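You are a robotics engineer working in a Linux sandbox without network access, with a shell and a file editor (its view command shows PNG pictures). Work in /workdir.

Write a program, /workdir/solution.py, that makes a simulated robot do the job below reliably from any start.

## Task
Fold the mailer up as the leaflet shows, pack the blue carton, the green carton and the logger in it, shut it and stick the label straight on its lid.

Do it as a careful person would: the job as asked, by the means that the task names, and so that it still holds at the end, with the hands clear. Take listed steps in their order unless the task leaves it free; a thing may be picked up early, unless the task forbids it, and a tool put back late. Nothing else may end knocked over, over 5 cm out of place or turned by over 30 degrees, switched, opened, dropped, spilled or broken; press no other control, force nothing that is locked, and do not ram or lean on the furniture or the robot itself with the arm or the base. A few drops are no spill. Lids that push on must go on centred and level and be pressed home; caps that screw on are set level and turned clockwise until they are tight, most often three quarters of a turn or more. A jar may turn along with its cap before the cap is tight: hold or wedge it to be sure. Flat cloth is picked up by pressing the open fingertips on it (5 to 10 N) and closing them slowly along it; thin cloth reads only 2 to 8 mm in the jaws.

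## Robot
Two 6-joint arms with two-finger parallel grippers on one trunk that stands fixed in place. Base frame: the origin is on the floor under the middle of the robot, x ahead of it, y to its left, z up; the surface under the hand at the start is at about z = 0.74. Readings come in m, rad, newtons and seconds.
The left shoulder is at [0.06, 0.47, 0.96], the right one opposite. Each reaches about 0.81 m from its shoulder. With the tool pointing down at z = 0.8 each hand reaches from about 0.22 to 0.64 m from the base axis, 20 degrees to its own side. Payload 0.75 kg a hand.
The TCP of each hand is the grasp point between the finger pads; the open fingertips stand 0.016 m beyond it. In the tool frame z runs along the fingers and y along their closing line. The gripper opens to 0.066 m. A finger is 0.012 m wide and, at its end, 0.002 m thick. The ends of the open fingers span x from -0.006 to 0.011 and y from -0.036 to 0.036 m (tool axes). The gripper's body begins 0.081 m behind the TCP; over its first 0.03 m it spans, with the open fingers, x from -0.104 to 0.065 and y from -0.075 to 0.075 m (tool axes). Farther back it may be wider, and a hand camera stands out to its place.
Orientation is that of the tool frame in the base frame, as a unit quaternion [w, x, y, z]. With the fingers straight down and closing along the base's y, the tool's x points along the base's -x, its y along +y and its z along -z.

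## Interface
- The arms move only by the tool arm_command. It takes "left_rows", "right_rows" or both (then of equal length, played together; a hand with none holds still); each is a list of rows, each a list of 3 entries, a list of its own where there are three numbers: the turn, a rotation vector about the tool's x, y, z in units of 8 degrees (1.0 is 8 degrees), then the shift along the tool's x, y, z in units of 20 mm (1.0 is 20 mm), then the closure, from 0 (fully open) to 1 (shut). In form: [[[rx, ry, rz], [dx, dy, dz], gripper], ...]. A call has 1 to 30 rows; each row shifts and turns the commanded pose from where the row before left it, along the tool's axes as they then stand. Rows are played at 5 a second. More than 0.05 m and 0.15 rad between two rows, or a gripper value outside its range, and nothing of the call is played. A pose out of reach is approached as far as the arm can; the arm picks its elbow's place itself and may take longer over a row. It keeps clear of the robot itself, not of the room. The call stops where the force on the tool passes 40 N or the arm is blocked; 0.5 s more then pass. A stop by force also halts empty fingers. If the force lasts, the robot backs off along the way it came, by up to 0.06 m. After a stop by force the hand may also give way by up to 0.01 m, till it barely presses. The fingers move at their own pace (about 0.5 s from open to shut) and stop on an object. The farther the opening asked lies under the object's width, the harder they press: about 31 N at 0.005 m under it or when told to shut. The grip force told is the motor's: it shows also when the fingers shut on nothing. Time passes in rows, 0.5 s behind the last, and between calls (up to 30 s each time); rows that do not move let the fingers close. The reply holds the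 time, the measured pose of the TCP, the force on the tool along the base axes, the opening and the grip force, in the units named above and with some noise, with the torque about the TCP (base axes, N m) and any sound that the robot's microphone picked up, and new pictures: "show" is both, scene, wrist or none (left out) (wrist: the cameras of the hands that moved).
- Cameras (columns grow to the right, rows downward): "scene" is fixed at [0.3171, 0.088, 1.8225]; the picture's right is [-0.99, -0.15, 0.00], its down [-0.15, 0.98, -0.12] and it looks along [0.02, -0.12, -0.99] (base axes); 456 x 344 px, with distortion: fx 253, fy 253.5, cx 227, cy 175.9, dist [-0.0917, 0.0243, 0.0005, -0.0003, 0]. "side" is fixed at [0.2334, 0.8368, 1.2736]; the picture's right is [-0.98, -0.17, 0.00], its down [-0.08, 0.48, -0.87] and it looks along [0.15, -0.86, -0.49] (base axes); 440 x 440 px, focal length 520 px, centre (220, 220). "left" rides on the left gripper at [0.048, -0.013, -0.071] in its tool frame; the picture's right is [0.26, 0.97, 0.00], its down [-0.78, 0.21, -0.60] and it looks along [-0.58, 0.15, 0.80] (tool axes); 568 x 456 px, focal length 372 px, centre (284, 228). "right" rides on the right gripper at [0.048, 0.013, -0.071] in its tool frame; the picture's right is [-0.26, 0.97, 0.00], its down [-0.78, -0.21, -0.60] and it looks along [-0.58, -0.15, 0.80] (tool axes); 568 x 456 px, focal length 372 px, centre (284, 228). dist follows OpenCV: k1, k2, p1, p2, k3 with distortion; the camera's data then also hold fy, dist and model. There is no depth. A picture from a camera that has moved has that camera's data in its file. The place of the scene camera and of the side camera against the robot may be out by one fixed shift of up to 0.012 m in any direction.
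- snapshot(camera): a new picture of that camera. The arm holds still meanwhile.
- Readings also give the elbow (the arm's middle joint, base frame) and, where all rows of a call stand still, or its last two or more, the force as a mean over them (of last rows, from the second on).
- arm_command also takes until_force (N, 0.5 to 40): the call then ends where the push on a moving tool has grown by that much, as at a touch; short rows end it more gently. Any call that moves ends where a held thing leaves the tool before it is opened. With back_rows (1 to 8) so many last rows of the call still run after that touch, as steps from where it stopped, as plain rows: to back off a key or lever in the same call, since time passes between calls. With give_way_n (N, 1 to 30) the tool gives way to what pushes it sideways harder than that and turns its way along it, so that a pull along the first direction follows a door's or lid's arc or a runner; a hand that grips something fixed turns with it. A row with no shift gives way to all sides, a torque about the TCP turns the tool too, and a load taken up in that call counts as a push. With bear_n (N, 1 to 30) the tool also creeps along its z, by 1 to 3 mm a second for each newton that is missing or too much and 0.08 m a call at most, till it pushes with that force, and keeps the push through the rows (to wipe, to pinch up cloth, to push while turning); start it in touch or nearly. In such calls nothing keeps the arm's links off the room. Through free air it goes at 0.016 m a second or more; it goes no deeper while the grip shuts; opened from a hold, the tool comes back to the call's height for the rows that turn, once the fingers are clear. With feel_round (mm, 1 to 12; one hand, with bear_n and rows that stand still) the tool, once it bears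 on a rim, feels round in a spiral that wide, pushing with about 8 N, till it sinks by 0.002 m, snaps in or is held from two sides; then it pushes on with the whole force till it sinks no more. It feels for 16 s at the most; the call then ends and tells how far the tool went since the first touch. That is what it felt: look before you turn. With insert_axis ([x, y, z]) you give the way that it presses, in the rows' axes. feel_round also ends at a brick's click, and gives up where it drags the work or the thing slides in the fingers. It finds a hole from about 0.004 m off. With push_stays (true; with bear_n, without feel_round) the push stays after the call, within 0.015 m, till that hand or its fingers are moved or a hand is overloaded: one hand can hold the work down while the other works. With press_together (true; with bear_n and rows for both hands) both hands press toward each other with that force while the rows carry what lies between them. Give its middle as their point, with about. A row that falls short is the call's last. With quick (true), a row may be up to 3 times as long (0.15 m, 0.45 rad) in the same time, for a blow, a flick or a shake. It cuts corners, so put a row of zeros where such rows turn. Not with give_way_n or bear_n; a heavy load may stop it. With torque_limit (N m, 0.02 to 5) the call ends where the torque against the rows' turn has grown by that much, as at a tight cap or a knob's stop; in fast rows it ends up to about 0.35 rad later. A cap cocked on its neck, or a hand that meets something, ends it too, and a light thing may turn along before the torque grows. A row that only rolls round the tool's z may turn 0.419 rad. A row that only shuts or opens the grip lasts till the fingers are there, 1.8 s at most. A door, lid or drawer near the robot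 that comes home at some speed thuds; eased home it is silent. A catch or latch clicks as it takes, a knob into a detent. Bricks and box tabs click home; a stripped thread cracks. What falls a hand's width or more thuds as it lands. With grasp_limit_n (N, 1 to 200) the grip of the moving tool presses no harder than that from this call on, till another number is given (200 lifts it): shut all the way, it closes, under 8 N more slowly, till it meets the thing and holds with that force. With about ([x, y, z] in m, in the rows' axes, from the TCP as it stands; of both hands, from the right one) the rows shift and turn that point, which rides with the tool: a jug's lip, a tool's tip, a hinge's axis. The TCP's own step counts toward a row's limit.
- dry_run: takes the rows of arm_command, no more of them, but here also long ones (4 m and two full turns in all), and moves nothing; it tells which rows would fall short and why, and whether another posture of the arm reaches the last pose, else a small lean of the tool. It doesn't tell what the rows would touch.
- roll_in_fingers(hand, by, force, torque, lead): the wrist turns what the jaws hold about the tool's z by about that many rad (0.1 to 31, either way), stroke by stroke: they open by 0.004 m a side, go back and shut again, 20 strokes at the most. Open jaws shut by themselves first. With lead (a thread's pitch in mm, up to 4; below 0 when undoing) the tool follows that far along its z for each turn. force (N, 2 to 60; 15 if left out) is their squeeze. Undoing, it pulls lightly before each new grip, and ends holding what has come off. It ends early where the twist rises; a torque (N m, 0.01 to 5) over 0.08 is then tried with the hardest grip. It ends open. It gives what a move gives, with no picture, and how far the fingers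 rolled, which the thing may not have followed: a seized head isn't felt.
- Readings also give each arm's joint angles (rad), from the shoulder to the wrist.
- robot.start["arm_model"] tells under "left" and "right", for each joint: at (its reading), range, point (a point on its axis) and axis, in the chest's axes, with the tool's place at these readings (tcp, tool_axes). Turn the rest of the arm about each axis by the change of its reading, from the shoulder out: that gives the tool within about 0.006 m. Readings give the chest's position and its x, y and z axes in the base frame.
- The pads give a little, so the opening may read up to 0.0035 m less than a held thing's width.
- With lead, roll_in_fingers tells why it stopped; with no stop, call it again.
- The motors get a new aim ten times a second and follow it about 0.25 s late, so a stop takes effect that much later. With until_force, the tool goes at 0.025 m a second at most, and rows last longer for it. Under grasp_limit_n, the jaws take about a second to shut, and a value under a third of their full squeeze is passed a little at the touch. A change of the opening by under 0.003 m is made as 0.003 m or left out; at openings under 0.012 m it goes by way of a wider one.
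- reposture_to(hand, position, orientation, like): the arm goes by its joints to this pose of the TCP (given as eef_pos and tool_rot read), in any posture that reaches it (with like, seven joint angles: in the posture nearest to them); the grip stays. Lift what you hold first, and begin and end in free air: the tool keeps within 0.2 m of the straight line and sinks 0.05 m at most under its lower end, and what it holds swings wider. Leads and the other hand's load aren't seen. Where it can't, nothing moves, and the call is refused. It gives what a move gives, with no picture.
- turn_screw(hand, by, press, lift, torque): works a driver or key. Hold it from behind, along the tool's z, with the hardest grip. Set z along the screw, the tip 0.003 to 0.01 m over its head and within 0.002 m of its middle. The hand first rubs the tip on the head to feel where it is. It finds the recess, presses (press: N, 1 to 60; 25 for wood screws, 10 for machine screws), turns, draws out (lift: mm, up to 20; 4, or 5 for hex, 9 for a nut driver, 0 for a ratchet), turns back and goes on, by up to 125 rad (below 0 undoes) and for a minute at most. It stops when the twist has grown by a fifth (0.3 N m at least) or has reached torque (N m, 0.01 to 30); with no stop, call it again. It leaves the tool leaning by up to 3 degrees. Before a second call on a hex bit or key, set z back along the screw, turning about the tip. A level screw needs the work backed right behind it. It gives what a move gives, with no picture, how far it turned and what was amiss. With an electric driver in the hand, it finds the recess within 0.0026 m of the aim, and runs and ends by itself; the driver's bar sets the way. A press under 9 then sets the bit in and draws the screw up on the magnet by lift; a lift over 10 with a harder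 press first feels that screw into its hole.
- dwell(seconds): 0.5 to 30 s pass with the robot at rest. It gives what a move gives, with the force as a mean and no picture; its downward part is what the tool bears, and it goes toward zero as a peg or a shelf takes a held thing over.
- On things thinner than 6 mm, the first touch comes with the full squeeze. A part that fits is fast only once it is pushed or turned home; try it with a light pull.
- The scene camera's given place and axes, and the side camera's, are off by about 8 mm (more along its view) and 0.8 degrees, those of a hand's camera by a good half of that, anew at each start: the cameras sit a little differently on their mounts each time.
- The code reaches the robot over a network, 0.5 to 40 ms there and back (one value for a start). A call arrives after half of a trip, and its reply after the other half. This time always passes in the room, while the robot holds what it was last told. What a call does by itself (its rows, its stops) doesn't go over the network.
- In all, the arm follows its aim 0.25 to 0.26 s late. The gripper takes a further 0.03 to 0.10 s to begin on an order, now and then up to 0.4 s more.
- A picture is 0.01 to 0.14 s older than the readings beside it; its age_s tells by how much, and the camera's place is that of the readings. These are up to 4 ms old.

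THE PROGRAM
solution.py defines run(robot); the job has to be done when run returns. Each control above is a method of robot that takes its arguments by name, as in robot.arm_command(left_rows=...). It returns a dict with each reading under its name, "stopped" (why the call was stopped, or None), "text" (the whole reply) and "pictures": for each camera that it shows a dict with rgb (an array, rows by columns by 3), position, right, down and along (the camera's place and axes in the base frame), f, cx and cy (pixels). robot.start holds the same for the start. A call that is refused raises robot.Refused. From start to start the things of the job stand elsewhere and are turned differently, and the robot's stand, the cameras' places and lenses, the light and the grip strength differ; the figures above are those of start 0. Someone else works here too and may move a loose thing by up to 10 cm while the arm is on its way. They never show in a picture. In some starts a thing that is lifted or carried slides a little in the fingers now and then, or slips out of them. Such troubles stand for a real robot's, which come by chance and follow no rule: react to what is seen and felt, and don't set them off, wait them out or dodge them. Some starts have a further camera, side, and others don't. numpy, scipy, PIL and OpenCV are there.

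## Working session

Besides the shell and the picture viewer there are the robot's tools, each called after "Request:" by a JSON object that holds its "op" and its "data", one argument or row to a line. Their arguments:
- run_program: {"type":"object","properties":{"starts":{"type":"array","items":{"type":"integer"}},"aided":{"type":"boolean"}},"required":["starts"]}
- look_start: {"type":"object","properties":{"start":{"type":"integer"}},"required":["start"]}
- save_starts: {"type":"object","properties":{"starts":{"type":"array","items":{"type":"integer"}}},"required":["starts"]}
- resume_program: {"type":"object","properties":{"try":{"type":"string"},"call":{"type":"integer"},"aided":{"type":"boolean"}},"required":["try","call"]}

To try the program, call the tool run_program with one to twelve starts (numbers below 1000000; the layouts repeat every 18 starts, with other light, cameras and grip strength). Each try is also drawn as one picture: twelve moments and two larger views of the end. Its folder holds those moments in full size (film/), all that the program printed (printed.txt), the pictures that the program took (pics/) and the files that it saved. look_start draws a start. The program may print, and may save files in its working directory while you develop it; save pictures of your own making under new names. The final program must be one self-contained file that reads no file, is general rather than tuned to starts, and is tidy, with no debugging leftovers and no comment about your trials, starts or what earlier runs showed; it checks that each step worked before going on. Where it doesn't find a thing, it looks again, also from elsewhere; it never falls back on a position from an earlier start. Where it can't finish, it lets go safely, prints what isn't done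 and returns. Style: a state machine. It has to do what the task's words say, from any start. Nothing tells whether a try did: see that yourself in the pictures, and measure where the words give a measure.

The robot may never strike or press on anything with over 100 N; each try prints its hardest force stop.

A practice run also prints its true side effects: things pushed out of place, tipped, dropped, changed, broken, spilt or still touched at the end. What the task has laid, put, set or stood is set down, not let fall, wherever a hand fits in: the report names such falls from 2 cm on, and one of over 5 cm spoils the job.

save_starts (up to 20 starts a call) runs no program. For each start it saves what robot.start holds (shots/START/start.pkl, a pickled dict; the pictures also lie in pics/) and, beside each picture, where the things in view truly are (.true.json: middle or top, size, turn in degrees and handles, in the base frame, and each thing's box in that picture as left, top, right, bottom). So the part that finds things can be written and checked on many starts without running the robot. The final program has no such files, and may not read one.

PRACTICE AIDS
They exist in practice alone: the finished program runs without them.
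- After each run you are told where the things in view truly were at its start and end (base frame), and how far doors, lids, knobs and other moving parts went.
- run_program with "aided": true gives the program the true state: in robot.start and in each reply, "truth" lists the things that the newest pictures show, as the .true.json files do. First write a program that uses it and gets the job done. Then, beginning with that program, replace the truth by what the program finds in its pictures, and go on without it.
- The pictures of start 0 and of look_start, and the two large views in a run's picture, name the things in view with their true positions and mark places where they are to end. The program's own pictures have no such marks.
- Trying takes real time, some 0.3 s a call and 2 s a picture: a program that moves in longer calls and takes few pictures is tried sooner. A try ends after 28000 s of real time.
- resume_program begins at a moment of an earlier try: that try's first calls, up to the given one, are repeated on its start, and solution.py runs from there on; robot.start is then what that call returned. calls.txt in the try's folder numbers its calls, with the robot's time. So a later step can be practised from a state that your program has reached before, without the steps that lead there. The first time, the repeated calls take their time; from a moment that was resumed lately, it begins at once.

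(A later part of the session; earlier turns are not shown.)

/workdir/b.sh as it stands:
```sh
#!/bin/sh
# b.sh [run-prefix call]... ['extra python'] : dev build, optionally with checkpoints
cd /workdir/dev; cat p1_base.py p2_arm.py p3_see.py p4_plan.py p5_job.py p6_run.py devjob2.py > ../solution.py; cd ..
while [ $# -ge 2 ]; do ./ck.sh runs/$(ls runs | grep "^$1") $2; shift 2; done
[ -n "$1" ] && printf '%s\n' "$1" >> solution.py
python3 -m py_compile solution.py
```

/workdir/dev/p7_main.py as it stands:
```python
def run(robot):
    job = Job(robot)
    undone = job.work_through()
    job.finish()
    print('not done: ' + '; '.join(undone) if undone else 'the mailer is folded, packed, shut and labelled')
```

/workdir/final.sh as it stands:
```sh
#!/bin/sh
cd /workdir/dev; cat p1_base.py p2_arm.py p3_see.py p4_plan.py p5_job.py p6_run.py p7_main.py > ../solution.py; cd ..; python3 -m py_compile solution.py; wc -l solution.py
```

```bash
cd /workdir; ./b.sh 102_start103 337 "TAIL=1; PEEK=('roll',); FINE=True; TRIES=2; ONLY=('front','back','Lo','Lt','Li'); UNTIL='lock the left side wall'; ANGLES={'front':76,'back':68,'left back ear':78,'right back ear':79,'right front ear':79,'left outer':43,'right outer':43}"; sed -n 330,533p dev/p5_job.py
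```

```text
    def raise_side(self, hand):
        """Slip a finger under the pried side flap and lift it."""
        other = OTHER[hand]

        def under(v, z, push=0):
            return reach_to(hand, (-6, v, z), (32, 0, 0), 66, 1, (0, -push, 0))

        def lift(angle):
            c, s = cos_sin(angle)
            radius = np.interp(angle, (0, 20, 60, 90), (107, 106, 98, 95))
            inward, upward = np.interp(angle, (20, 50), (2, 0)), np.interp(angle, (0, 10), (0, 1.4))
            return reach_to(hand, (-6, 95.8 + radius * c + 1.4 * s, radius * s),
                            (np.interp(angle, (20, 70), (32, 22)), np.interp(angle, (20, 70), (0, 10)), 0),
                            np.interp(angle, (50, 90), (66, 35)), 1, (0, -inward * c - upward * s, upward * c - inward * s))

        holder = reach_to(other, (-10, 45, 3), (0, 3, -90), 40)
        self.hover({other: shifted(holder, 0, 0, 110), hand: under(218, 90)})
        self.hold(other, holder)
        self.go(hand, [under(218, 12)])
        self.work(hand, [under(218, 4), under(204, 4, 1)], step=0.003)
        self.work(hand, [lift(a) for a in (4, 8, 14, 20, 30, 40, 50, 60, 70, 80, 90, 96)])
        self.wait(5)
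        self.go(hand, [reach_to(hand, (-6, v, z), (22, 10, 0), 35, 1)
                       for v, z in ((130, 88), (170, 70), (190, 75), (235, 85), (235, 140))], step=0.012)
        self.release()

    def hold_ears(self, hand, goals):
        """Press on the upper edges of one side's ears till the end walls are seen to stand nearly upright."""
        def on_ears(angles, force, v, lift=0):
            tips = []
            for sign, angle, along in zip((-1, 1), angles, (41, 28)):
                c, s = cos_sin(angle)
                height = 37 + (49.6 - along) * 0.596
                tips.append(np.array([sign * (54 + height * c - along * s), 1.4 + height * s + along * c]))
            (u, z), span = (tips[0] + tips[1]) / 2, tips[1] - tips[0]
            return reach_to(hand, (u, v, z + lift), (20, 0, -85, np.degrees(np.arctan2(span[1], span[0]))),
                            np.linalg.norm(span) - 2, 0, (0, -0.15 * force, -force))

        start, aim = np.array([self.angles['front'], self.angles['back']]), UPRIGHT + 3
        first = (98, 95, 96.5)[self.attempt % 3]
        self.hover({hand: on_ears(start, 0, first + 1, 70)})
        self.go(hand, [on_ears(start, 0, first + 1, 8)])
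        self.work(hand, [on_ears(start + (aim - start) * share, force, v) for share, force, v in (
            (0, 3, first), (0, 4, 85), (0.1, 10, 85), (0.4, 15, 85), (0.8, 18, 85), (1, 18, 85))], step=0.003, rest=1)
        for allowed in (2, 2.8, 3.5):
            self.keep(hand, on_ears(aim, 18, 85))
            lack = UPRIGHT - self.end_walls(OTHER[hand]) if self.rehearsed is None else np.zeros(2)
            if np.abs(lack).max() < allowed:
                return self.approach(goals)
            if lack.max() > 8 or allowed > 3:
                raise Setback('the front and back walls do not come upright')
            aim = aim + np.clip(lack, -3.5, 3.5)
            self.work(hand, [on_ears(aim, 18, 85)], step=0.02, rest=1)

    def hold_wall(self, hand, goals):
        """Hover with one hand over its finished side wall, then hold the mailer down there."""
        holder = reach_to(hand, (-20, 94, 60), (38, 0, 90), 40)
        self.hover({hand: shifted(holder, 0, 16 * SIDE[hand], 72), **goals})
        self.hold(hand, holder, 18)

    def roll_side(self, hand):
        """Stand a side wall up, roll its inner wall over the ears and pinch the two together."""
        other = OTHER[hand]

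        def outside(v, z, push=0):
            return reach_to(hand, (-16, v, z), (30, 10, 0), 52, -1, (0, -push, 0))

        def over(angle):
            c, s = cos_sin(angle)
            radius = np.interp(angle, (0, 90, 120, 160), (38, 38, 40, 43))
            v = np.interp(angle, (20, 100), (95.8, 89.2)) - radius * s + 2.4 * c
            z = np.interp(angle, (20, 100), (62, 56)) + radius * c + 2.4 * s
            lean = np.interp(angle, (70, 90, 120, 150, 160), (30, 25, 10, -4, -10))
            backing = np.interp(angle, (60, 85), (103, 98)) + max(0, -np.tan(np.radians(lean))) * (57 - z)
            opening = np.clip((backing - v) / cos_sin(lean)[0] - 2, 0, 66) if angle > 55 else 52
            push = (0, -3 * max(c, 0) - np.interp(angle, (60, 90, 130), (0, 1.5, 0)), -3 * s - np.interp(angle, (120, 150), (0, 2)))
            return reach_to(hand, (np.interp(angle, (90, 150), (-16, -9)), v, z),
                            (lean, np.interp(angle, (0, 60, 90, 120), (10, 13, 17, 24)), 0), opening, -1, push)

        def pinch(v, z, width, order, force=0):
            return reach_to(hand, (-9, v, z), (-10, 24, 0), width, 1, (0, 0, -force))._replace(opening=order / 1000)

        def crest(z, opening, force=0):
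            return reach_to(hand, (-16, 98, z), (44, 12, 0), opening, 1, (0, -2, -force))

        def behind(v, z, lean, push=0):
            return reach_to(hand, (-16, v, z), (lean, 17, 0), 66, 1, (0, -push, 0))

        hooked = self.angles[hand + ' top'] + self.angles[hand + ' inner'] > 50
        hold, self.clicks = self.hold_wall if self.rolled(other) else self.hold_ears, 0
        if hooked:
            hold(other, {hand: behind(165, 100, 40)})
            self.go(hand, [behind(165, 50, 40), behind(150, 30, 40)])
            self.work(hand, [behind(128, 35, 40, 1), behind(112, 42, 33, 2), behind(100, 45, 33, 2)])
            self.work(hand, [crest(48, 50), crest(52, 24), crest(52, 14)], rest=2)
            self.work(hand, [crest(49, 14, 8), crest(45, 14, 26)], step=0.003, rest=20)
            self.work(hand, [crest(52, 14), crest(48, 50)])
        else:
            hold(other, {hand: outside(190, 120)})
            self.go(hand, [outside(190, 100), outside(185, 62)])
            self.work(hand, [outside(150, 90), outside(125, 94, 2)], step=0.008)
        self.work(hand, [over(a) for a in (0, 15, 30, 45, *range(60, 161, 10)) if a >= 80 * hooked], counter=0.6)
        self.work(hand, [pinch(*row) for row in ((104, 21, 28, 26), (103, 20, 23, 18), (102, 19, 17, 10), (101, 18, 11, 0))], rest=3)
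        self.work(hand, [pinch(102, 18, 12, 0), pinch(102, 16, 12, 0, 18)], rest=3, grasp_limit_n=10)
        self.work(hand, [pinch(*row) for row in ((102, 16, 12, 12, 5), (104, 16, 16, 16, 2), (108, 20, 30, 30), (108, 24, 66, 66))],
                  grasp_limit_n=200)
        if self.clicks and not self.rolled(other):     # an ear may cling to the finger on it, so hold the floor down while that lifts
            self.work(hand, [pinch(108, 14, 66, 66), pinch(108, 14, 66, 66, 18)], step=0.004)
            self.release()
            self.work(hand, [pinch(108, 24, 66, 66)])
        self.work(hand, [behind(104, 45, 25), behind(114, 44, 33), behind(132, 38, 40), behind(158, 42, 40), behind(165, 100, 40)], step=0.012)
        if self.holder:
            self.release()

    def lock_side(self, hand):
        """Press on a rolled wall's top till its tabs click into the floor."""
        def top(z, force=0):
            return reach_to(hand, (-12, 91, z), (10, 10, 90), 0, 0, (0, 0, -force))

        self.hover({hand: top(110)})
        self.go(hand, [top(67)])
        self.work(hand, [top(58), top(58, 22 + 2 * self.attempt)], step=0.003, rest=2)
        self.work(hand, [top(58), top(120)], step=0.025)

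    def fold_wing(self, hand):
        """Pinch a wing of the upright lid and turn it about its crease."""
        name = hand + ' wing'
        R, t = panel_poses({**self.angles, name: 0})['lid']
        hinge, axis = R @ BLANK[name][1] + t, R @ BLANK[name][2]
        lid = self.angles['back'] + self.angles['lid'] - 90

        def grip(angle, opening=0, up=0):
            u, z = lid_point(lid, 68 + up)
            return turned(reach_to(hand, (u, 113.4, z), (12, 0, 90, lid), opening), hinge, rot(axis, angle))

        start = np.clip(self.angles[name], 0, 90)
        self.hold_wall(OTHER[hand], {hand: grip(start, 40, 60)})
        self.go(hand, [grip(start, 40)], step=0.015)
        self.work(hand, [grip(start)], rest=3)
        self.gauge(hand, 0.7, 6, 'the wing is not between the fingers')
        self.work(hand, [grip(a) for a in np.linspace(start, 152 + 4 * self.attempt, 11)], step=0.025)
        self.wait()
        self.work(hand, [grip(a) for a in (130, 115, 100, 84)] + [grip(84, 25)], step=0.025, rest=2)
        self.go(hand, [grip(84, 25, 60)])
        self.release()

    def fold_tuck(self, hand):
        """Pinch the tuck flap, from the side if it hangs low, and bend it over while the lid leans back."""
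        def grip(lid, tuck, opening=0, out=0, push=0):
            u, z = lid_point(lid, 105.4, tuck, beyond)
            pose = reach_to(hand, (u, v, z), (lean, 0, spin, lid + tuck), opening, 0, (push, 0, 0))
            return pose._replace(p=pose.p - out / 1000 * pose.R[:, 2])

        lid, tuck = self.angles['back'] + self.angles['lid'] - 90, self.angles['tuck']
        lean, spin, v, beyond = (18, 90, 25, 22) if lid + tuck < 50 else (75, -90, 58, 26)
        self.hold_wall(OTHER[hand], {hand: grip(lid, tuck, 44, 60)})
        self.go(hand, [grip(lid, tuck, 44)], step=0.015)
        self.work(hand, [grip(lid, tuck)], rest=3)
        self.gauge(hand, 0.7, 6, 'the tuck flap is not between the fingers')
        self.work(hand, [grip(lid + (-33 - lid) * t ** 1.2, tuck + (96 - tuck) * t ** (1 + max(0, lid) / 20), push=min(4, 8 * t))
                         for t in np.linspace(0, 1, 7)[1:]], step=0.012)
        self.wait()
        self.work(hand, [grip(-25, 80), grip(-12, 54), grip(-12, 54, 25)], step=0.015, rest=2)
        self.go(hand, [grip(-12, 54, 25, 56)])
        self.release()

    def shut_lid(self, hand):
        """Lead the lid down with a finger on the tuck flap, squeeze the flap in behind the front wall, and press the lid home."""
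        def astride(lid, tuck, on_tuck=0, on_lid=0, squeeze=True, off=0):
            near, far = lid_point(lid, 105.4, tuck, 33, 1.4 + off), lid_point(lid, 80, off=1.4)
            span = far - near
            push = -on_tuck * np.array(cos_sin(lid + tuck)) - on_lid * np.array(cos_sin(lid))
            swing, opening = (np.degrees(np.arctan2(span[1], span[0])), np.linalg.norm(span) - 2) if squeeze else (0, 55)
            return reach_to(hand, (near[0], 25, near[1]), (10, 0, 90, swing), opening, -1, (push[0], 0, push[1]))

        def on_lid(lid, swing, force, off=0):
            (u, z), (c, s) = lid_point(lid, 80, off=1.4 + off), cos_sin(lid)
            return reach_to(hand, (u, 25, z), (10, 0, 90, swing), 50, 1, (-force * c, 0, -force * s))

        def tuck_in():
            self.hold_wall(OTHER[hand], {hand: astride(lid, tuck, squeeze=False, off=35)})
            self.go(hand, [astride(lid, tuck, squeeze=False, off=8)])
            self.work(hand, [astride(lid + (44 - lid) * t, tuck + (max(tuck, 66) - tuck) * t, 3, squeeze=False)
                             for t in np.linspace(0.2, 1, 5)], step=0.007)
            self.work(hand, [astride(*row) for row in ((44, 72, 4), (44, 80, 5), (44, 90, 5, 1), (45, 104, 6, 2), (46, 118, 6, 2))],
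                      step=0.005, rest=2)
            self.work(hand, [astride(*row, 5, 3) for row in ((52, 119), (58, 119), (63, 116), (68, 110))], step=0.005, rest=2)
            return [on_lid(68, 38, 3)]

        lid, tuck = self.angles['back'] + self.angles['lid'] - 90, np.clip(self.angles['tuck'], 45, 80)
        if lid < 18:
            way = tuck_in()
        elif lid + tuck < 132:     # a lid that has taken a set no longer bears against the squeeze
            return self.fold_tuck(hand)
        else:
            way = [on_lid(lid, 10, 0, 8)]
            self.hold_wall(OTHER[hand], {hand: on_lid(lid, 10, 0, 60)})
        self.work(hand, way + [on_lid(*row) for row in ((68, 10, 3), (75, 5, 4), (83, 0, 4), (90, 0, 5), (91, 0, 8))], step=0.005)
        self.wait()
        self.work(hand, [on_lid(90, 0, 0), on_lid(90, 0, 0, 80)], step=0.02)
        self.release()
```

Request:
{"op": "resume_program", "data": {
  "try": "102_start103",
  "call": 366,
  "aided": true
}}

```text
start 103: the program ran to its end; ended at 864 s after 402 calls; force stops 0; side effects: none; picture: runs/123_start103/film.png
truly, at the start (base frame, m): mailer middle [0.385, 0.016, 0.741], turned -56.0 degrees; blue carton middle [0.476, 0.333, 0.763], turned -105.0 degrees; mailer inside top [0.388, 0.018, 0.743], turned -56.0 degrees; green carton middle [0.404, 0.353, 0.758], turned -105.0 degrees; logger middle [0.334, 0.372, 0.757], turned -105.0 degrees; label middle [0.353, -0.304, 0.815], turned -97.0 degrees; mailer front wall middle [0.317, -0.029, 0.741], turned to 0.0 degrees (shut 90.0, open 0.0); sample board middle [0.404, 0.353, 0.744], turned -105.0 degrees; mailer left front ear middle [0.254, 0.068, 0.741], turned to -0.0 degrees (shut 90.0, open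 0.0); mailer right front ear middle [0.383, -0.125, 0.741], turned to -0.0 degrees (shut 90.0, open 0.0); mailer left outer wall middle [0.316, 0.119, 0.741], turned to -0.0 degrees (shut 90.0, open 0.0); mailer right outer wall middle [0.453, -0.087, 0.741], turned to -0.0 degrees (shut 90.0, open 0.0); mailer left wall top middle [0.299, 0.144, 0.741], turned to 0.0 degrees (shut 90.0, open 0.0); mailer right wall top middle [0.471, -0.112, 0.741], turned to 0.0 degrees (shut 90.0, open 0.0); mailer back wall middle [0.453, 0.061, 0.741], turned to -0.0 degrees (shut 90.0, open 0.0); mailer left inner wall middle [0.282, 0.169, 0.741], turned to 0.0 degrees (shut 90.0, open 0.0)
truly, at the end (base frame, m): mailer middle [0.446, -0.003, 0.741], turned -106.0 degrees; blue carton middle [0.476, 0.333, 0.763], turned -105.0 degrees; mailer inside top [0.449, -0.004, 0.743], turned -106.0 degrees; green carton middle [0.404, 0.353, 0.758], turned -105.0 degrees; logger middle [0.334, 0.372, 0.757], turned -105.0 degrees; label middle [0.353, -0.304, 0.815], turned -97.0 degrees; mailer right inner wall middle [0.404, -0.152, 0.807], turned to 15.9 degrees (shut 90.0, open 0.0); label feeder middle [0.391, -0.309, 0.777], turned -97.0 degrees; mailer right wall top middle [0.408, -0.136, 0.781], turned to 0.6 degrees (shut 90.0, open 0.0); mailer right front ear middle [0.383, -0.086, 0.773], turned to 79.2 degrees (shut 90.0, open 0.0); mailer right outer wall middle [0.414, -0.115, 0.76], turned to 43.0 degrees (shut 90.0, open 0.0); sample board middle [0.404, 0.353, 0.744], turned -105.0 degrees; mailer left front ear middle [0.435, 0.1, 0.773], turned to 80.6 degrees (shut 90.0, open 0.0); mailer right lid wing middle [0.494, -0.125, 0.847], turned to -0.8 degrees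 (shut 90.0, open 0.0); mailer front wall middle [0.387, 0.014, 0.768], turned to 75.7 degrees (shut 90.0, open 0.0); mailer left inner wall middle [0.475, 0.101, 0.804], turned to 72.1 degrees (shut 90.0, open 0.0)
truly, parts that move: mailer front wall turns from 90 (shut) to 0 (open) degrees: 0 at the start, 0 to 90 on the way, 75.7 at the end; mailer left front ear turns from 90 (shut) to 0 (open) degrees: -0 at the start, -0 to 90.1 on the way, 80.6 at the end; mailer right front ear turns from 90 (shut) to 0 (open) degrees: -0 at the start, -0 to 118.9 on the way, 79.2 at the end; mailer left outer wall turns from 90 (shut) to 0 (open) degrees: -0 at the start, -0 to 90.6 on the way, 51.2 at the end; mailer right outer wall turns from 90 (shut) to 0 (open) degrees: -0 at the start, -0 to 43.3 on the way, 43 at the end; mailer left wall top turns from 90 (shut) to 0 (open) degrees: 0 at the start, 0 to 61 on the way, 27.8 at the end; mailer right wall top turns from 90 (shut) to 0 (open) degrees: 0 at the start, 0 to 0.7 on the way, 0.6 at the end; mailer back wall turns from 90 (shut) to 0 (open) degrees: -0 at the start, -0 to 91.9 on the way, 76.9 at the end
undone ['roll the left inner wall in'] calls 741 real 317 s
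```

```bash
cd /workdir; cut -c1-200 runs/123_start103/out.txt | tail -50
```

```text
roll the left inner wall in: attempt 2
      549 r front=79 back=76 Lo=50 Lt=29 Li=68 | [-1.5 -0.8 -1.4] 0 l[-357.7  137.2  250. ][ 0.6  0.2 -0.1] w66 r[ 8.6 95.3 53.8][-0.1  0.3  0.4] w58
      553 r front=80 back=75 Lo=50 Lt=29 Li=68 | [-1.5 -0.8 -1.4] 0 l[-357.8  137.4  250. ][ 0.5  0.4 -0.1] w66 r[10.  83.5 53.8][ 1.2 -1.5  0.4] w58
      557 r front=80 back=77 Lo=50 Lt=29 Li=68 | [-1.5 -0.8 -1.4] 0 l[-357.8  137.5  250. ][ 0.5  0.5 -0.1] w66 r[10.  82.9 52.7][ 1.4 -2.  -0.2] w54
      561 r front=83 back=82 Lo=50 Lt=29 Li=68 | [-1.5 -0.8 -1.4] 0 l[-358.   137.6  249.9][ 0.4  0.6 -0.1] w66 r[ 9.3 82.7 51.3][ 1.1 -2.2  0.2] w48
      565 r front=85 back=87 Lo=50 Lt=29 Li=68 | [-1.5 -0.8 -1.4] 0 l[-358.1  137.7  249.9][ 0.2  0.8 -0.1] w66 r[ 8.3 82.3 49.1][ 0.8 -2.6  0.6] w40
      569 r front=86 back=90 Lo=50 Lt=29 Li=68 | [-1.5 -0.8 -1.4] 0 l[-358.1  137.7  249.9][ 0.2  0.8 -0.1] w66 r[ 6.7 86.8 48.3][-0.4  1.8  1.4] w35
  walls [86.5 89.6] [86.0, 89.8, 87.5, 80.6, 96.8, 90.4]
      576 r front=88 back=86 Lo=50 Lt=29 Li=68 | [-1.5 -0.8 -1.4] 0 l[-121.4   95.7  232.6][-1.1 -0.   0.1] w66 r[ 9.8 87.3 48.2][0.6 2.2 1.3] w39
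  walls [88.8 85.6] [88.3, 85.7, 87.5, 80.6, 96.4, 90.2]
      585 l front=88 back=86 Lo=52 Lt=29 Li=69 | [-1.5 -0.8 -1.4] 0 l[-17.2  99.3  57.7][-1.1 -2.6  0.9] w66 r[ 9.5 87.6 48.2][0.3 2.5 1.3] w39
      589 l front=88 back=86 Lo=74 Lt=29 Li=68 | [-1.5 -0.8 -1.4] 0 l[-16.9  80.9  61.6][-0.9 -2.6  1.1] w66 r[ 9.5 87.8 48.2][0.3 2.8 1.3] w39
      593 l front=88 back=86 Lo=88 Lt=29 Li=68 | [-1.5 -0.8 -1.4] 0 l[-16.2  70.9  63.3][-0.2 -0.6 -0.3] w66 r[ 9.5 87.8 48.2][0.3 2.8 1.3] w38
      597 l front=88 back=86 Lo=89 Lt=29 Li=68 | [-2.5 -2.8 -1.4] 1 l[-16.7  77.2  64.9][-0.6 -2.1 -1.2] w50 r[ 9.4 87.4 48.2][0.2 2.3 1.3] w39
      601 l front=88 back=86 Lo=87 Lt=29 Li=68 | [-9.5 -6.8  2.6] 0 l[-18.8  82.2  61. ][-2.7 -6.4 -0. ] w24 r[ 4.9 86.1 46.1][-4.2  1.1 -0.7] w39
      605 l front=88 back=86 Lo=84 Lt=31 Li=79 | [-9.5 -6.8  2.6] 0 l[-17.9  87.7  57.2][-1.9 -4.5 -0.3] w14 r[ 4.8 86.1 45.9][-4.3  1.1 -0.9] w39
      609 l front=88 back=86 Lo=81 Lt=43 Li=86 | [-9.5 -6.8  2.6] 0 l[-18.2  89.3  53.9][-2.2 -2.9 -0.7] w15 r[ 4.8 86.1 45.9][-4.3  1.1 -0.9] w39
      613 l front=88 back=86 Lo=83 Lt=50 Li=82 | [-9.5 -6.8  2.6] 0 l[-18.2  87.6  51.6][-2.3 -4.6  1. ] w16 r[ 4.9 86.3 45.8][-4.2  1.3 -1. ] w39
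      619 l front=88 back=86 Lo=84 Lt=26 Li=76 | [-10.5  -7.8   2.6] 0 l[-17.3  87.6  61. ][-1.3 -4.5  3.3] w14 r[ 4.5 85.6 45.2][-4.6  0.6 -1.6] w39
      623 l front=88 back=86 Lo=84 Lt=26 Li=76 | [-10.5  -7.8   2.6] 0 l[-21.1  73.8  63.6][-5.  -5.5 -2.6] w50 r[ 4.4 85.5 45.3][-4.7  0.4 -1.5] w39
      627 l front=88 back=86 Lo=84 Lt=27 Li=76 | [-10.5  -7.8   2.6] 0 l[-23.6  69.9  48.9][-7.3 -6.4 -5.8] w50 r[ 4.5 85.4 45.3][-4.6  0.3 -1.5] w39
      631 l front=88 back=86 Lo=83 Lt=31 Li=82 | [-10.5  -7.8   2.6] 0 l[-21.5  71.3  43.2][-5.2 -3.6 -5.2] w50 r[ 4.4 85.3 45.2][-4.6  0.3 -1.6] w39
      635 l front=88 back=86 Lo=83 Lt=34 Li=92 | [-10.5  -7.8   2.6] 0 l[-22.4  70.7  35.6][-7.3 -3.7 -7.4] w47 r[ 4.5 85.3 45.3][-4.6  0.2 -1.5] w39
      639 l front=88 back=86 Lo=83 Lt=36 Li=95 | [-10.5  -7.8   2.6] 0 l[-20.1  70.6  32. ][-6.2 -4.  -6.5] w47 r[ 4.7 85.3 45.2][-4.4  0.2 -1.6] w39
      643 l front=88 back=86 Lo=84 Lt=30 Li=104 | [-10.5  -7.8   2.6] 0 l[-17.2  68.4  30.7][-4.6 -7.2 -3.4] w44 r[ 4.6 85.3 45.2][-4.5  0.2 -1.6] w39
      647 l front=88 back=86 Lo=87 Lt=26 Li=116 | [-10.5  -7.8   2.6] 0 l[-16.5  71.1  25.8][-5.1 -6.  -3.8] w40 r[ 4.8 85.3 45.2][-4.3  0.2 -1.6] w39
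      651 l front=88 back=86 Lo=87 Lt=27 Li=118 | [-10.5  -7.8   2.6] 0 l[-15.5  69.3  24.9][-5.3 -9.8 -0.6] w36 r[ 4.7 84.9 45.3][-4.4 -0.2 -1.5] w39
      656 l front=88 back=86 Lo=88 Lt=29 Li=122 | [-9.5 -7.8  2.6] 0 l[-14.1  71.8  23.7][0.3 0.4 0.1] w31 r[ 4.6 84.8 45.3][-4.5 -0.2 -1.5] w39
      660 l front=88 back=86 Lo=89 Lt=30 Li=126 | [-9.5 -7.8  2.6] 0 l[-13.5  74.1  22. ][ -4.6 -14.3   2.7] w30 r[ 4.8 85.1 45.2][-4.3  0.  -1.6] w39
      665 l front=88 back=86 Lo=89 Lt=43 Li=119 | [-8.5 -7.8  1.6] 0 l[-10.5  76.7  22.1][ 0.4  0.2 -0. ] w26 r[ 5.  84.8 45.2][-4.2 -0.3 -1.6] w39
      671 l front=88 back=86 Lo=91 Lt=52 Li=124 | [-8.5 -7.8  1.6] 0 l[-10.2  82.1  19.1][-1.4 -8.5  1.3] w17 r[ 4.9 84.5 45. ][-4.2 -0.6 -1.8] w39
      675 l front=88 back=86 Lo=91 Lt=56 Li=123 | [-8.5 -7.8  1.6] 0 l[-11.1  82.6  18.1][-2.2 -9.8  0.8] w11 r[ 4.9 84.6 45. ][-4.2 -0.5 -1.8] w39
      679 l front=88 back=86 Lo=90 Lt=58 Li=121 | [-8.5 -7.8  1.6] 1 l[-11.   82.2  19.4][ -2.1 -12.1   2.6] w10 r[ 5.1 84.6 45. ][-4.  -0.5 -1.8] w39
      683 l front=88 back=86 Lo=90 Lt=59 Li=121 | [-8.5 -7.8  1.6] 1 l[-11.1  82.3  19.3][ -2.2 -12.5   2.6] w10 r[ 5.  84.5 45. ][-4.1 -0.5 -1.8] w39
      687 l front=88 back=86 Lo=90 Lt=60 Li=119 | [-9.5 -7.8  1.6] 0 l[-12.5  82.6  16.7][ -3.7 -12.2   1.9] w11 r[ 4.6 84.5 44.8][-4.4 -0.6 -2. ] w39
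      691 l front=88 back=86 Lo=90 Lt=60 Li=120 | [-8.5 -5.8  2.6] 0 l[-12.2  84.4  17. ][ -3.3 -10.5   2.2] w12 r[ 3.5 84.1 44.4][-5.6 -1.  -2.4] w40
      695 l front=88 back=86 Lo=90 Lt=59 Li=120 | [-8.5 -5.8  2.6] 0 l[-11.   86.1  17.2][-2.1 -8.8  2.8] w17 r[ 3.4 84.2 44.3][-5.6 -0.8 -2.5] w40
      699 l front=88 back=86 Lo=90 Lt=56 Li=118 | [-8.5 -5.8  1.6] 0 l[-10.9  88.3  19. ][-1.9 -3.9  1.8] w30 r[ 3.4 84.2 44.3][-5.6 -0.8 -2.5] w40
      703 l front=88 back=86 Lo=89 Lt=48 Li=106 | [-8.5 -5.8  1.6] 0 l[-10.8  75.7  14. ][-1.7  1.2 -4. ] w66 r[ 3.2 84.3 44.2][-5.8 -0.8 -2.6] w40
      707 l front=88 back=86 Lo=88 Lt=46 Li=101 | [-8.5 -5.8  1.6] 0 l[-17.1  74.4  56.6][-0.9  1.1 -2.7] w66 r[ 3.2 84.4 44.2][-5.8 -0.7 -2.6] w40
      711 l front=88 back=86 Lo=88 Lt=46 Li=100 | [-8.5 -5.8  1.6] 0 l[-15.4  87.3  60. ][ 0.5  1.7 -2.5] w66 r[ 3.1 84.4 44.1][-5.9 -0.7 -2.7] w40
      715 l front=88 back=86 Lo=88 Lt=45 Li=98 | [-8.5 -5.8  1.6] 0 l[-16.7 108.5  56.6][-0.6  2.4 -3.2] w66 r[ 3.1 84.4 44.1][-5.9 -0.7 -2.7] w40
      719 l front=88 back=86 Lo=87 Lt=44 Li=98 | [-8.5 -5.8  1.6] 0 l[-16.1 132.5  61.2][-0.1  0.4 -2.6] w66 r[ 3.1 84.4 44.1][-5.9 -0.7 -2.7] w40
      723 l front=79 back=92 Lo=87 Lt=42 Li=98 | [-8.5 -5.8  1.6] 0 l[-16.  138.6 119.5][ 0.  -0.5 -2.2] w66 r[ 3.  84.4 44.1][-6.  -0.6 -2.7] w40
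      727 r front=79 back=88 Lo=87 Lt=28 Li=72 | [-4.5 -3.8  1.6] 0 l[-15.7 138.5 120.2][ 0.3 -0.6 -1.5] w66 r[ 7.7 84.2 46.9][-1.5 -0.7  0. ] w39
      731 r front=79 back=77 Lo=87 Lt=28 Li=72 | [-3.5 -2.8  0.6] 0 l[-15.5 138.6 120.5][ 0.5 -0.5 -1.2] w66 r[ 9.2 85.9 56.6][ 0.1  0.9 -2.2] w39
      735 r front=79 back=77 Lo=51 Lt=28 Li=72 | [-3.5 -2.8  0.6] 0 l[-15.4 138.6 121.1][ 0.5 -0.5 -0.7] w66 r[-10.1 110.2 119. ][-0.3  1.2 -2.8] w39
  [739] front=79(79) tuck=12(12) | [444.7   0.6 -15.6] [-1.2  1.9  0.4] 
could not roll the left inner wall in: it did not work in 2 attempts
undone ['roll the left inner wall in'] calls 741 real 317 s
```

```bash
cd /workdir; cp dev/p5_v8.py dev/p5_job.py; ./final.sh; cp solution.py dev/final_124.py
```

```text
1995 solution.py
```

Request:
{"op": "run_program", "data": {
  "starts": [108,109,110,111,112,113,114,115,116,117,118,119]
}}

```text
start 108: the program ran to its end; ended at 1191 s after 667 calls; force stops 1, the hardest at 48 N; side effects: none; picture: runs/124_start108/film.png
truly, at the start (base frame, m): mailer middle [0.334, -0.028, 0.741], turned -114.0 degrees; blue carton middle [0.273, 0.338, 0.763], turned 86.0 degrees; mailer inside top [0.338, -0.03, 0.743], turned -114.0 degrees; green carton middle [0.348, 0.332, 0.758], turned 86.0 degrees; logger middle [0.419, 0.327, 0.757], turned 86.0 degrees; label middle [0.395, -0.325, 0.815], turned -70.0 degrees; sample board middle [0.348, 0.332, 0.744], turned 86.0 degrees; mailer left inner wall middle [0.409, 0.14, 0.741], turned to 0.0 degrees (shut 90.0, open 0.0); mailer front wall middle [0.26, 0.005, 0.741], turned to 0.0 degrees (shut 90.0, open 0.0); mailer right outer wall middle [0.283, -0.141, 0.741], turned to -0.0 degrees (shut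 90.0, open 0.0); mailer right front ear middle [0.213, -0.102, 0.741], turned to -0.0 degrees (shut 90.0, open 0.0); mailer left wall top middle [0.397, 0.112, 0.741], turned to 0.0 degrees (shut 90.0, open 0.0); mailer right wall top middle [0.271, -0.169, 0.741], turned to 0.0 degrees (shut 90.0, open 0.0); mailer back wall middle [0.408, -0.062, 0.741], turned to -0.0 degrees (shut 90.0, open 0.0); mailer right back ear middle [0.36, -0.167, 0.741], turned to 0.0 degrees (shut 90.0, open 0.0); mailer right inner wall middle [0.258, -0.197, 0.741], turned to 0.0 degrees (shut 90.0, open 0.0)
truly, at the end (base frame, m): mailer middle [0.4, 0.07, 0.741], turned -70.0 degrees; blue carton middle [0.384, 0.123, 0.758], turned -159.0 degrees; mailer inside top [0.404, 0.072, 0.743], turned -70.0 degrees; green carton middle [0.418, 0.023, 0.753], turned 20.0 degrees; logger middle [0.402, 0.068, 0.752], turned 20.0 degrees; label middle [0.411, 0.052, 0.797], turned -70.0 degrees; mailer left wall top middle [0.369, 0.158, 0.797], turned to 80.4 degrees (shut 90.0, open 0.0); mailer left front ear middle [0.34, 0.147, 0.768], turned to 89.5 degrees (shut 90.0, open 0.0); mailer left outer wall middle [0.368, 0.161, 0.769], turned to 89.6 degrees (shut 90.0, open 0.0); mailer left lid wing middle [0.372, 0.151, 0.774], turned to 88.9 degrees (shut 90.0, open 0.0); mailer left inner wall middle [0.37, 0.154, 0.771], turned to 98.8 degrees (shut 90.0, open 0.0); sample board middle [0.348, 0.332, 0.744], turned 86.0 degrees; mailer left back ear middle [0.397, 0.168, 0.767], turned to 89.5 degrees (shut 90.0, open 0.0); mailer front wall middle [0.349, 0.052, 0.769], turned to 89.3 degrees (shut 90.0, open 0.0); mailer tuck flap middle [0.352, 0.053, 0.768], turned to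 88.1 degrees (shut 90.0, open 0.0); mailer lid middle [0.401, 0.071, 0.794], turned to 91.4 degrees (shut 90.0, open 0.0)
truly, parts that move: mailer left inner wall turns from 90 (shut) to 0 (open) degrees: 0 at the start, 0 to 111.3 on the way, 98.8 at the end; mailer front wall turns from 90 (shut) to 0 (open) degrees: 0 at the start, 0 to 128.1 on the way, 89.3 at the end; mailer right outer wall turns from 90 (shut) to 0 (open) degrees: -0 at the start, -1.6 to 90.5 on the way, 89.6 at the end; mailer right front ear turns from 90 (shut) to 0 (open) degrees: -0 at the start, -0 to 134.5 on the way, 89.5 at the end; mailer left wall top turns from 90 (shut) to 0 (open) degrees: 0 at the start, 0 to 98.7 on the way, 80.4 at the end; mailer right wall top turns from 90 (shut) to 0 (open) degrees: 0 at the start, -5.1 to 98.3 on the way, 79.9 at the end; mailer back wall turns from 90 (shut) to 0 (open) degrees: -0 at the start, -0 to 91.3 on the way, 91.1 at the end; mailer right back ear turns from 90 (shut) to 0 (open) degrees: 0 at the start, -1.3 to 134 on the way, 89.5 at the end
pry the tuck flap: attempt 2
pack the blue carton: a move was stopped
pack the blue carton: attempt 2
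pack the green carton: a finger has come down on the green carton
pack the green carton: attempt 2
the mailer is folded, packed, shut and labelled

start 109: the program ran to its end; ended at 1166 s after 655 calls; force stops 1, the hardest at 40 N; side effects: none; picture: runs/124_start109/film.png
truly, at the start (base frame, m): mailer middle [0.327, 0.029, 0.741], turned -128.0 degrees; blue carton middle [0.304, 0.342, 0.763], turned 98.0 degrees; mailer inside top [0.33, 0.026, 0.743], turned -128.0 degrees; green carton middle [0.378, 0.353, 0.758], turned 98.0 degrees; logger middle [0.449, 0.364, 0.757], turned 98.0 degrees; label middle [0.306, -0.38, 0.815], turned -72.0 degrees; sample board middle [0.378, 0.353, 0.744], turned 98.0 degrees; mailer left front ear middle [0.336, 0.169, 0.741], turned to -0.0 degrees (shut 90.0, open 0.0); mailer right outer wall middle [0.25, -0.068, 0.741], turned to -0.0 degrees (shut 90.0, open 0.0); mailer right wall top middle [0.231, -0.092, 0.741], turned to 0.0 degrees (shut 90.0, open 0.0); mailer right back ear middle [0.317, -0.112, 0.741], turned to 0.0 degrees (shut 90.0, open 0.0); mailer right front ear middle [0.192, -0.012, 0.741], turned to -0.0 degrees (shut 90.0, open 0.0); mailer back wall middle [0.391, -0.022, 0.741], turned to -0.0 degrees (shut 90.0, open 0.0); mailer front wall middle [0.263, 0.079, 0.741], turned to 0.0 degrees (shut 90.0, open 0.0); mailer right inner wall middle [0.212, -0.116, 0.741], turned to 0.0 degrees (shut 90.0, open 0.0); mailer left inner wall middle [0.441, 0.173, 0.741], turned to 0.0 degrees (shut 90.0, open 0.0)
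truly, at the end (base frame, m): mailer middle [0.409, 0.063, 0.741], turned -60.0 degrees; blue carton middle [0.385, 0.11, 0.758], turned 30.0 degrees; mailer inside top [0.413, 0.065, 0.743], turned -60.0 degrees; green carton middle [0.434, 0.017, 0.753], turned 29.0 degrees; logger middle [0.412, 0.06, 0.752], turned 30.0 degrees; label middle [0.421, 0.047, 0.796], turned -60.0 degrees; mailer left wall top middle [0.363, 0.143, 0.797], turned to 81.0 degrees (shut 90.0, open 0.0); mailer left front ear middle [0.337, 0.128, 0.768], turned to 89.5 degrees (shut 90.0, open 0.0); mailer left outer wall middle [0.362, 0.146, 0.769], turned to 89.6 degrees (shut 90.0, open 0.0); label feeder middle [0.342, -0.368, 0.777], turned -72.0 degrees; mailer left inner wall middle [0.365, 0.14, 0.771], turned to 98.2 degrees (shut 90.0, open 0.0); mailer left lid wing middle [0.368, 0.137, 0.774], turned to 88.9 degrees (shut 90.0, open 0.0); mailer left back ear middle [0.389, 0.158, 0.767], turned to 89.5 degrees (shut 90.0, open 0.0); sample board middle [0.378, 0.353, 0.744], turned 98.0 degrees; mailer front wall middle [0.362, 0.036, 0.769], turned to 89.3 degrees (shut 90.0, open 0.0); mailer tuck flap middle [0.365, 0.037, 0.768], turned to 88.2 degrees (shut 90.0, open 0.0)
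truly, parts that move: mailer left front ear turns from 90 (shut) to 0 (open) degrees: -0 at the start, -0 to 139.4 on the way, 89.5 at the end; mailer right outer wall turns from 90 (shut) to 0 (open) degrees: -0 at the start, -0.2 to 90.5 on the way, 89.6 at the end; mailer right wall top turns from 90 (shut) to 0 (open) degrees: 0 at the start, 0 to 98.8 on the way, 80 at the end; mailer right back ear turns from 90 (shut) to 0 (open) degrees: 0 at the start, -1.1 to 134.1 on the way, 89.5 at the end; mailer right front ear turns from 90 (shut) to 0 (open) degrees: -0 at the start, -0 to 141 on the way, 89.5 at the end; mailer back wall turns from 90 (shut) to 0 (open) degrees: -0 at the start, -0 to 91.3 on the way, 91.2 at the end; mailer front wall turns from 90 (shut) to 0 (open) degrees: 0 at the start, 0 to 129 on the way, 89.3 at the end; mailer right inner wall turns from 90 (shut) to 0 (open) degrees: 0 at the start, 0 to 110.7 on the way, 99.1 at the end
moving the mailer: a move was stopped
the mailer is folded, packed, shut and labelled

start 110: the program ran to its end; ended at 1120 s after 614 calls; force stops 0; side effects: none; picture: runs/124_start110/film.png
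truly, at the start (base frame, m): mailer middle [0.353, 0.069, 0.741], turned -92.0 degrees; blue carton middle [0.359, 0.452, 0.763], turned 73.0 degrees; mailer inside top [0.357, 0.069, 0.743], turned -92.0 degrees; green carton middle [0.431, 0.429, 0.758], turned 73.0 degrees; logger middle [0.5, 0.408, 0.757], turned 73.0 degrees; label middle [0.416, -0.32, 0.815], turned -66.0 degrees; mailer right front ear middle [0.268, -0.043, 0.741], turned to -0.0 degrees (shut 90.0, open 0.0); mailer front wall middle [0.272, 0.073, 0.741], turned to 0.0 degrees (shut 90.0, open 0.0); mailer right outer wall middle [0.348, -0.054, 0.741], turned to -0.0 degrees (shut 90.0, open 0.0); mailer right wall top middle [0.347, -0.085, 0.741], turned to 0.0 degrees (shut 90.0, open 0.0); mailer right inner wall middle [0.346, -0.115, 0.741], turned to 0.0 degrees (shut 90.0, open 0.0); mailer right back ear middle [0.429, -0.05, 0.741], turned to 0.0 degrees (shut 90.0, open 0.0); mailer back wall middle [0.435, 0.066, 0.741], turned to -0.0 degrees (shut 90.0, open 0.0); mailer left inner wall middle [0.361, 0.254, 0.741], turned to 0.0 degrees (shut 90.0, open 0.0); sample board middle [0.431, 0.429, 0.744], turned 73.0 degrees; mailer left wall top middle [0.359, 0.224, 0.741], turned to 0.0 degrees (shut 90.0, open 0.0)
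truly, at the end (base frame, m): mailer middle [0.398, 0.03, 0.741], turned -60.0 degrees; blue carton middle [0.371, 0.081, 0.758], turned 29.0 degrees; mailer inside top [0.402, 0.032, 0.743], turned -60.0 degrees; green carton middle [0.425, -0.015, 0.753], turned 31.0 degrees; logger middle [0.4, 0.032, 0.752], turned 30.0 degrees; label middle [0.41, 0.013, 0.796], turned -60.0 degrees; mailer left wall top middle [0.352, 0.111, 0.797], turned to 80.2 degrees (shut 90.0, open 0.0); mailer left front ear middle [0.325, 0.095, 0.768], turned to 89.5 degrees (shut 90.0, open 0.0); mailer left outer wall middle [0.35, 0.113, 0.769], turned to 89.6 degrees (shut 90.0, open 0.0); mailer left inner wall middle [0.354, 0.107, 0.771], turned to 99.0 degrees (shut 90.0, open 0.0); mailer left lid wing middle [0.356, 0.104, 0.774], turned to 88.9 degrees (shut 90.0, open 0.0); mailer left back ear middle [0.378, 0.125, 0.767], turned to 89.5 degrees (shut 90.0, open 0.0); mailer lid middle [0.399, 0.03, 0.794], turned to 91.4 degrees (shut 90.0, open 0.0); mailer front wall middle [0.351, 0.003, 0.769], turned to 89.3 degrees (shut 90.0, open 0.0); mailer tuck flap middle [0.354, 0.005, 0.768], turned to 88.1 degrees (shut 90.0, open 0.0); label feeder middle [0.451, -0.304, 0.777], turned -66.0 degrees
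truly, parts that move: mailer right front ear turns from 90 (shut) to 0 (open) degrees: -0 at the start, -0 to 136.5 on the way, 89.5 at the end; mailer front wall turns from 90 (shut) to 0 (open) degrees: 0 at the start, 0 to 129.3 on the way, 89.3 at the end; mailer right outer wall turns from 90 (shut) to 0 (open) degrees: -0 at the start, -1.5 to 90.5 on the way, 89.6 at the end; mailer right wall top turns from 90 (shut) to 0 (open) degrees: 0 at the start, -4.9 to 98.5 on the way, 80 at the end; mailer right inner wall turns from 90 (shut) to 0 (open) degrees: 0 at the start, 0 to 110.8 on the way, 99.2 at the end; mailer right back ear turns from 90 (shut) to 0 (open) degrees: 0 at the start, -1.3 to 133.6 on the way, 89.5 at the end; mailer back wall turns from 90 (shut) to 0 (open) degrees: -0 at the start, -0 to 91.3 on the way, 91.1 at the end; mailer left inner wall turns from 90 (shut) to 0 (open) degrees: 0 at the start, 0 to 110.7 on the way, 99 at the end
the mailer is folded, packed, shut and labelled

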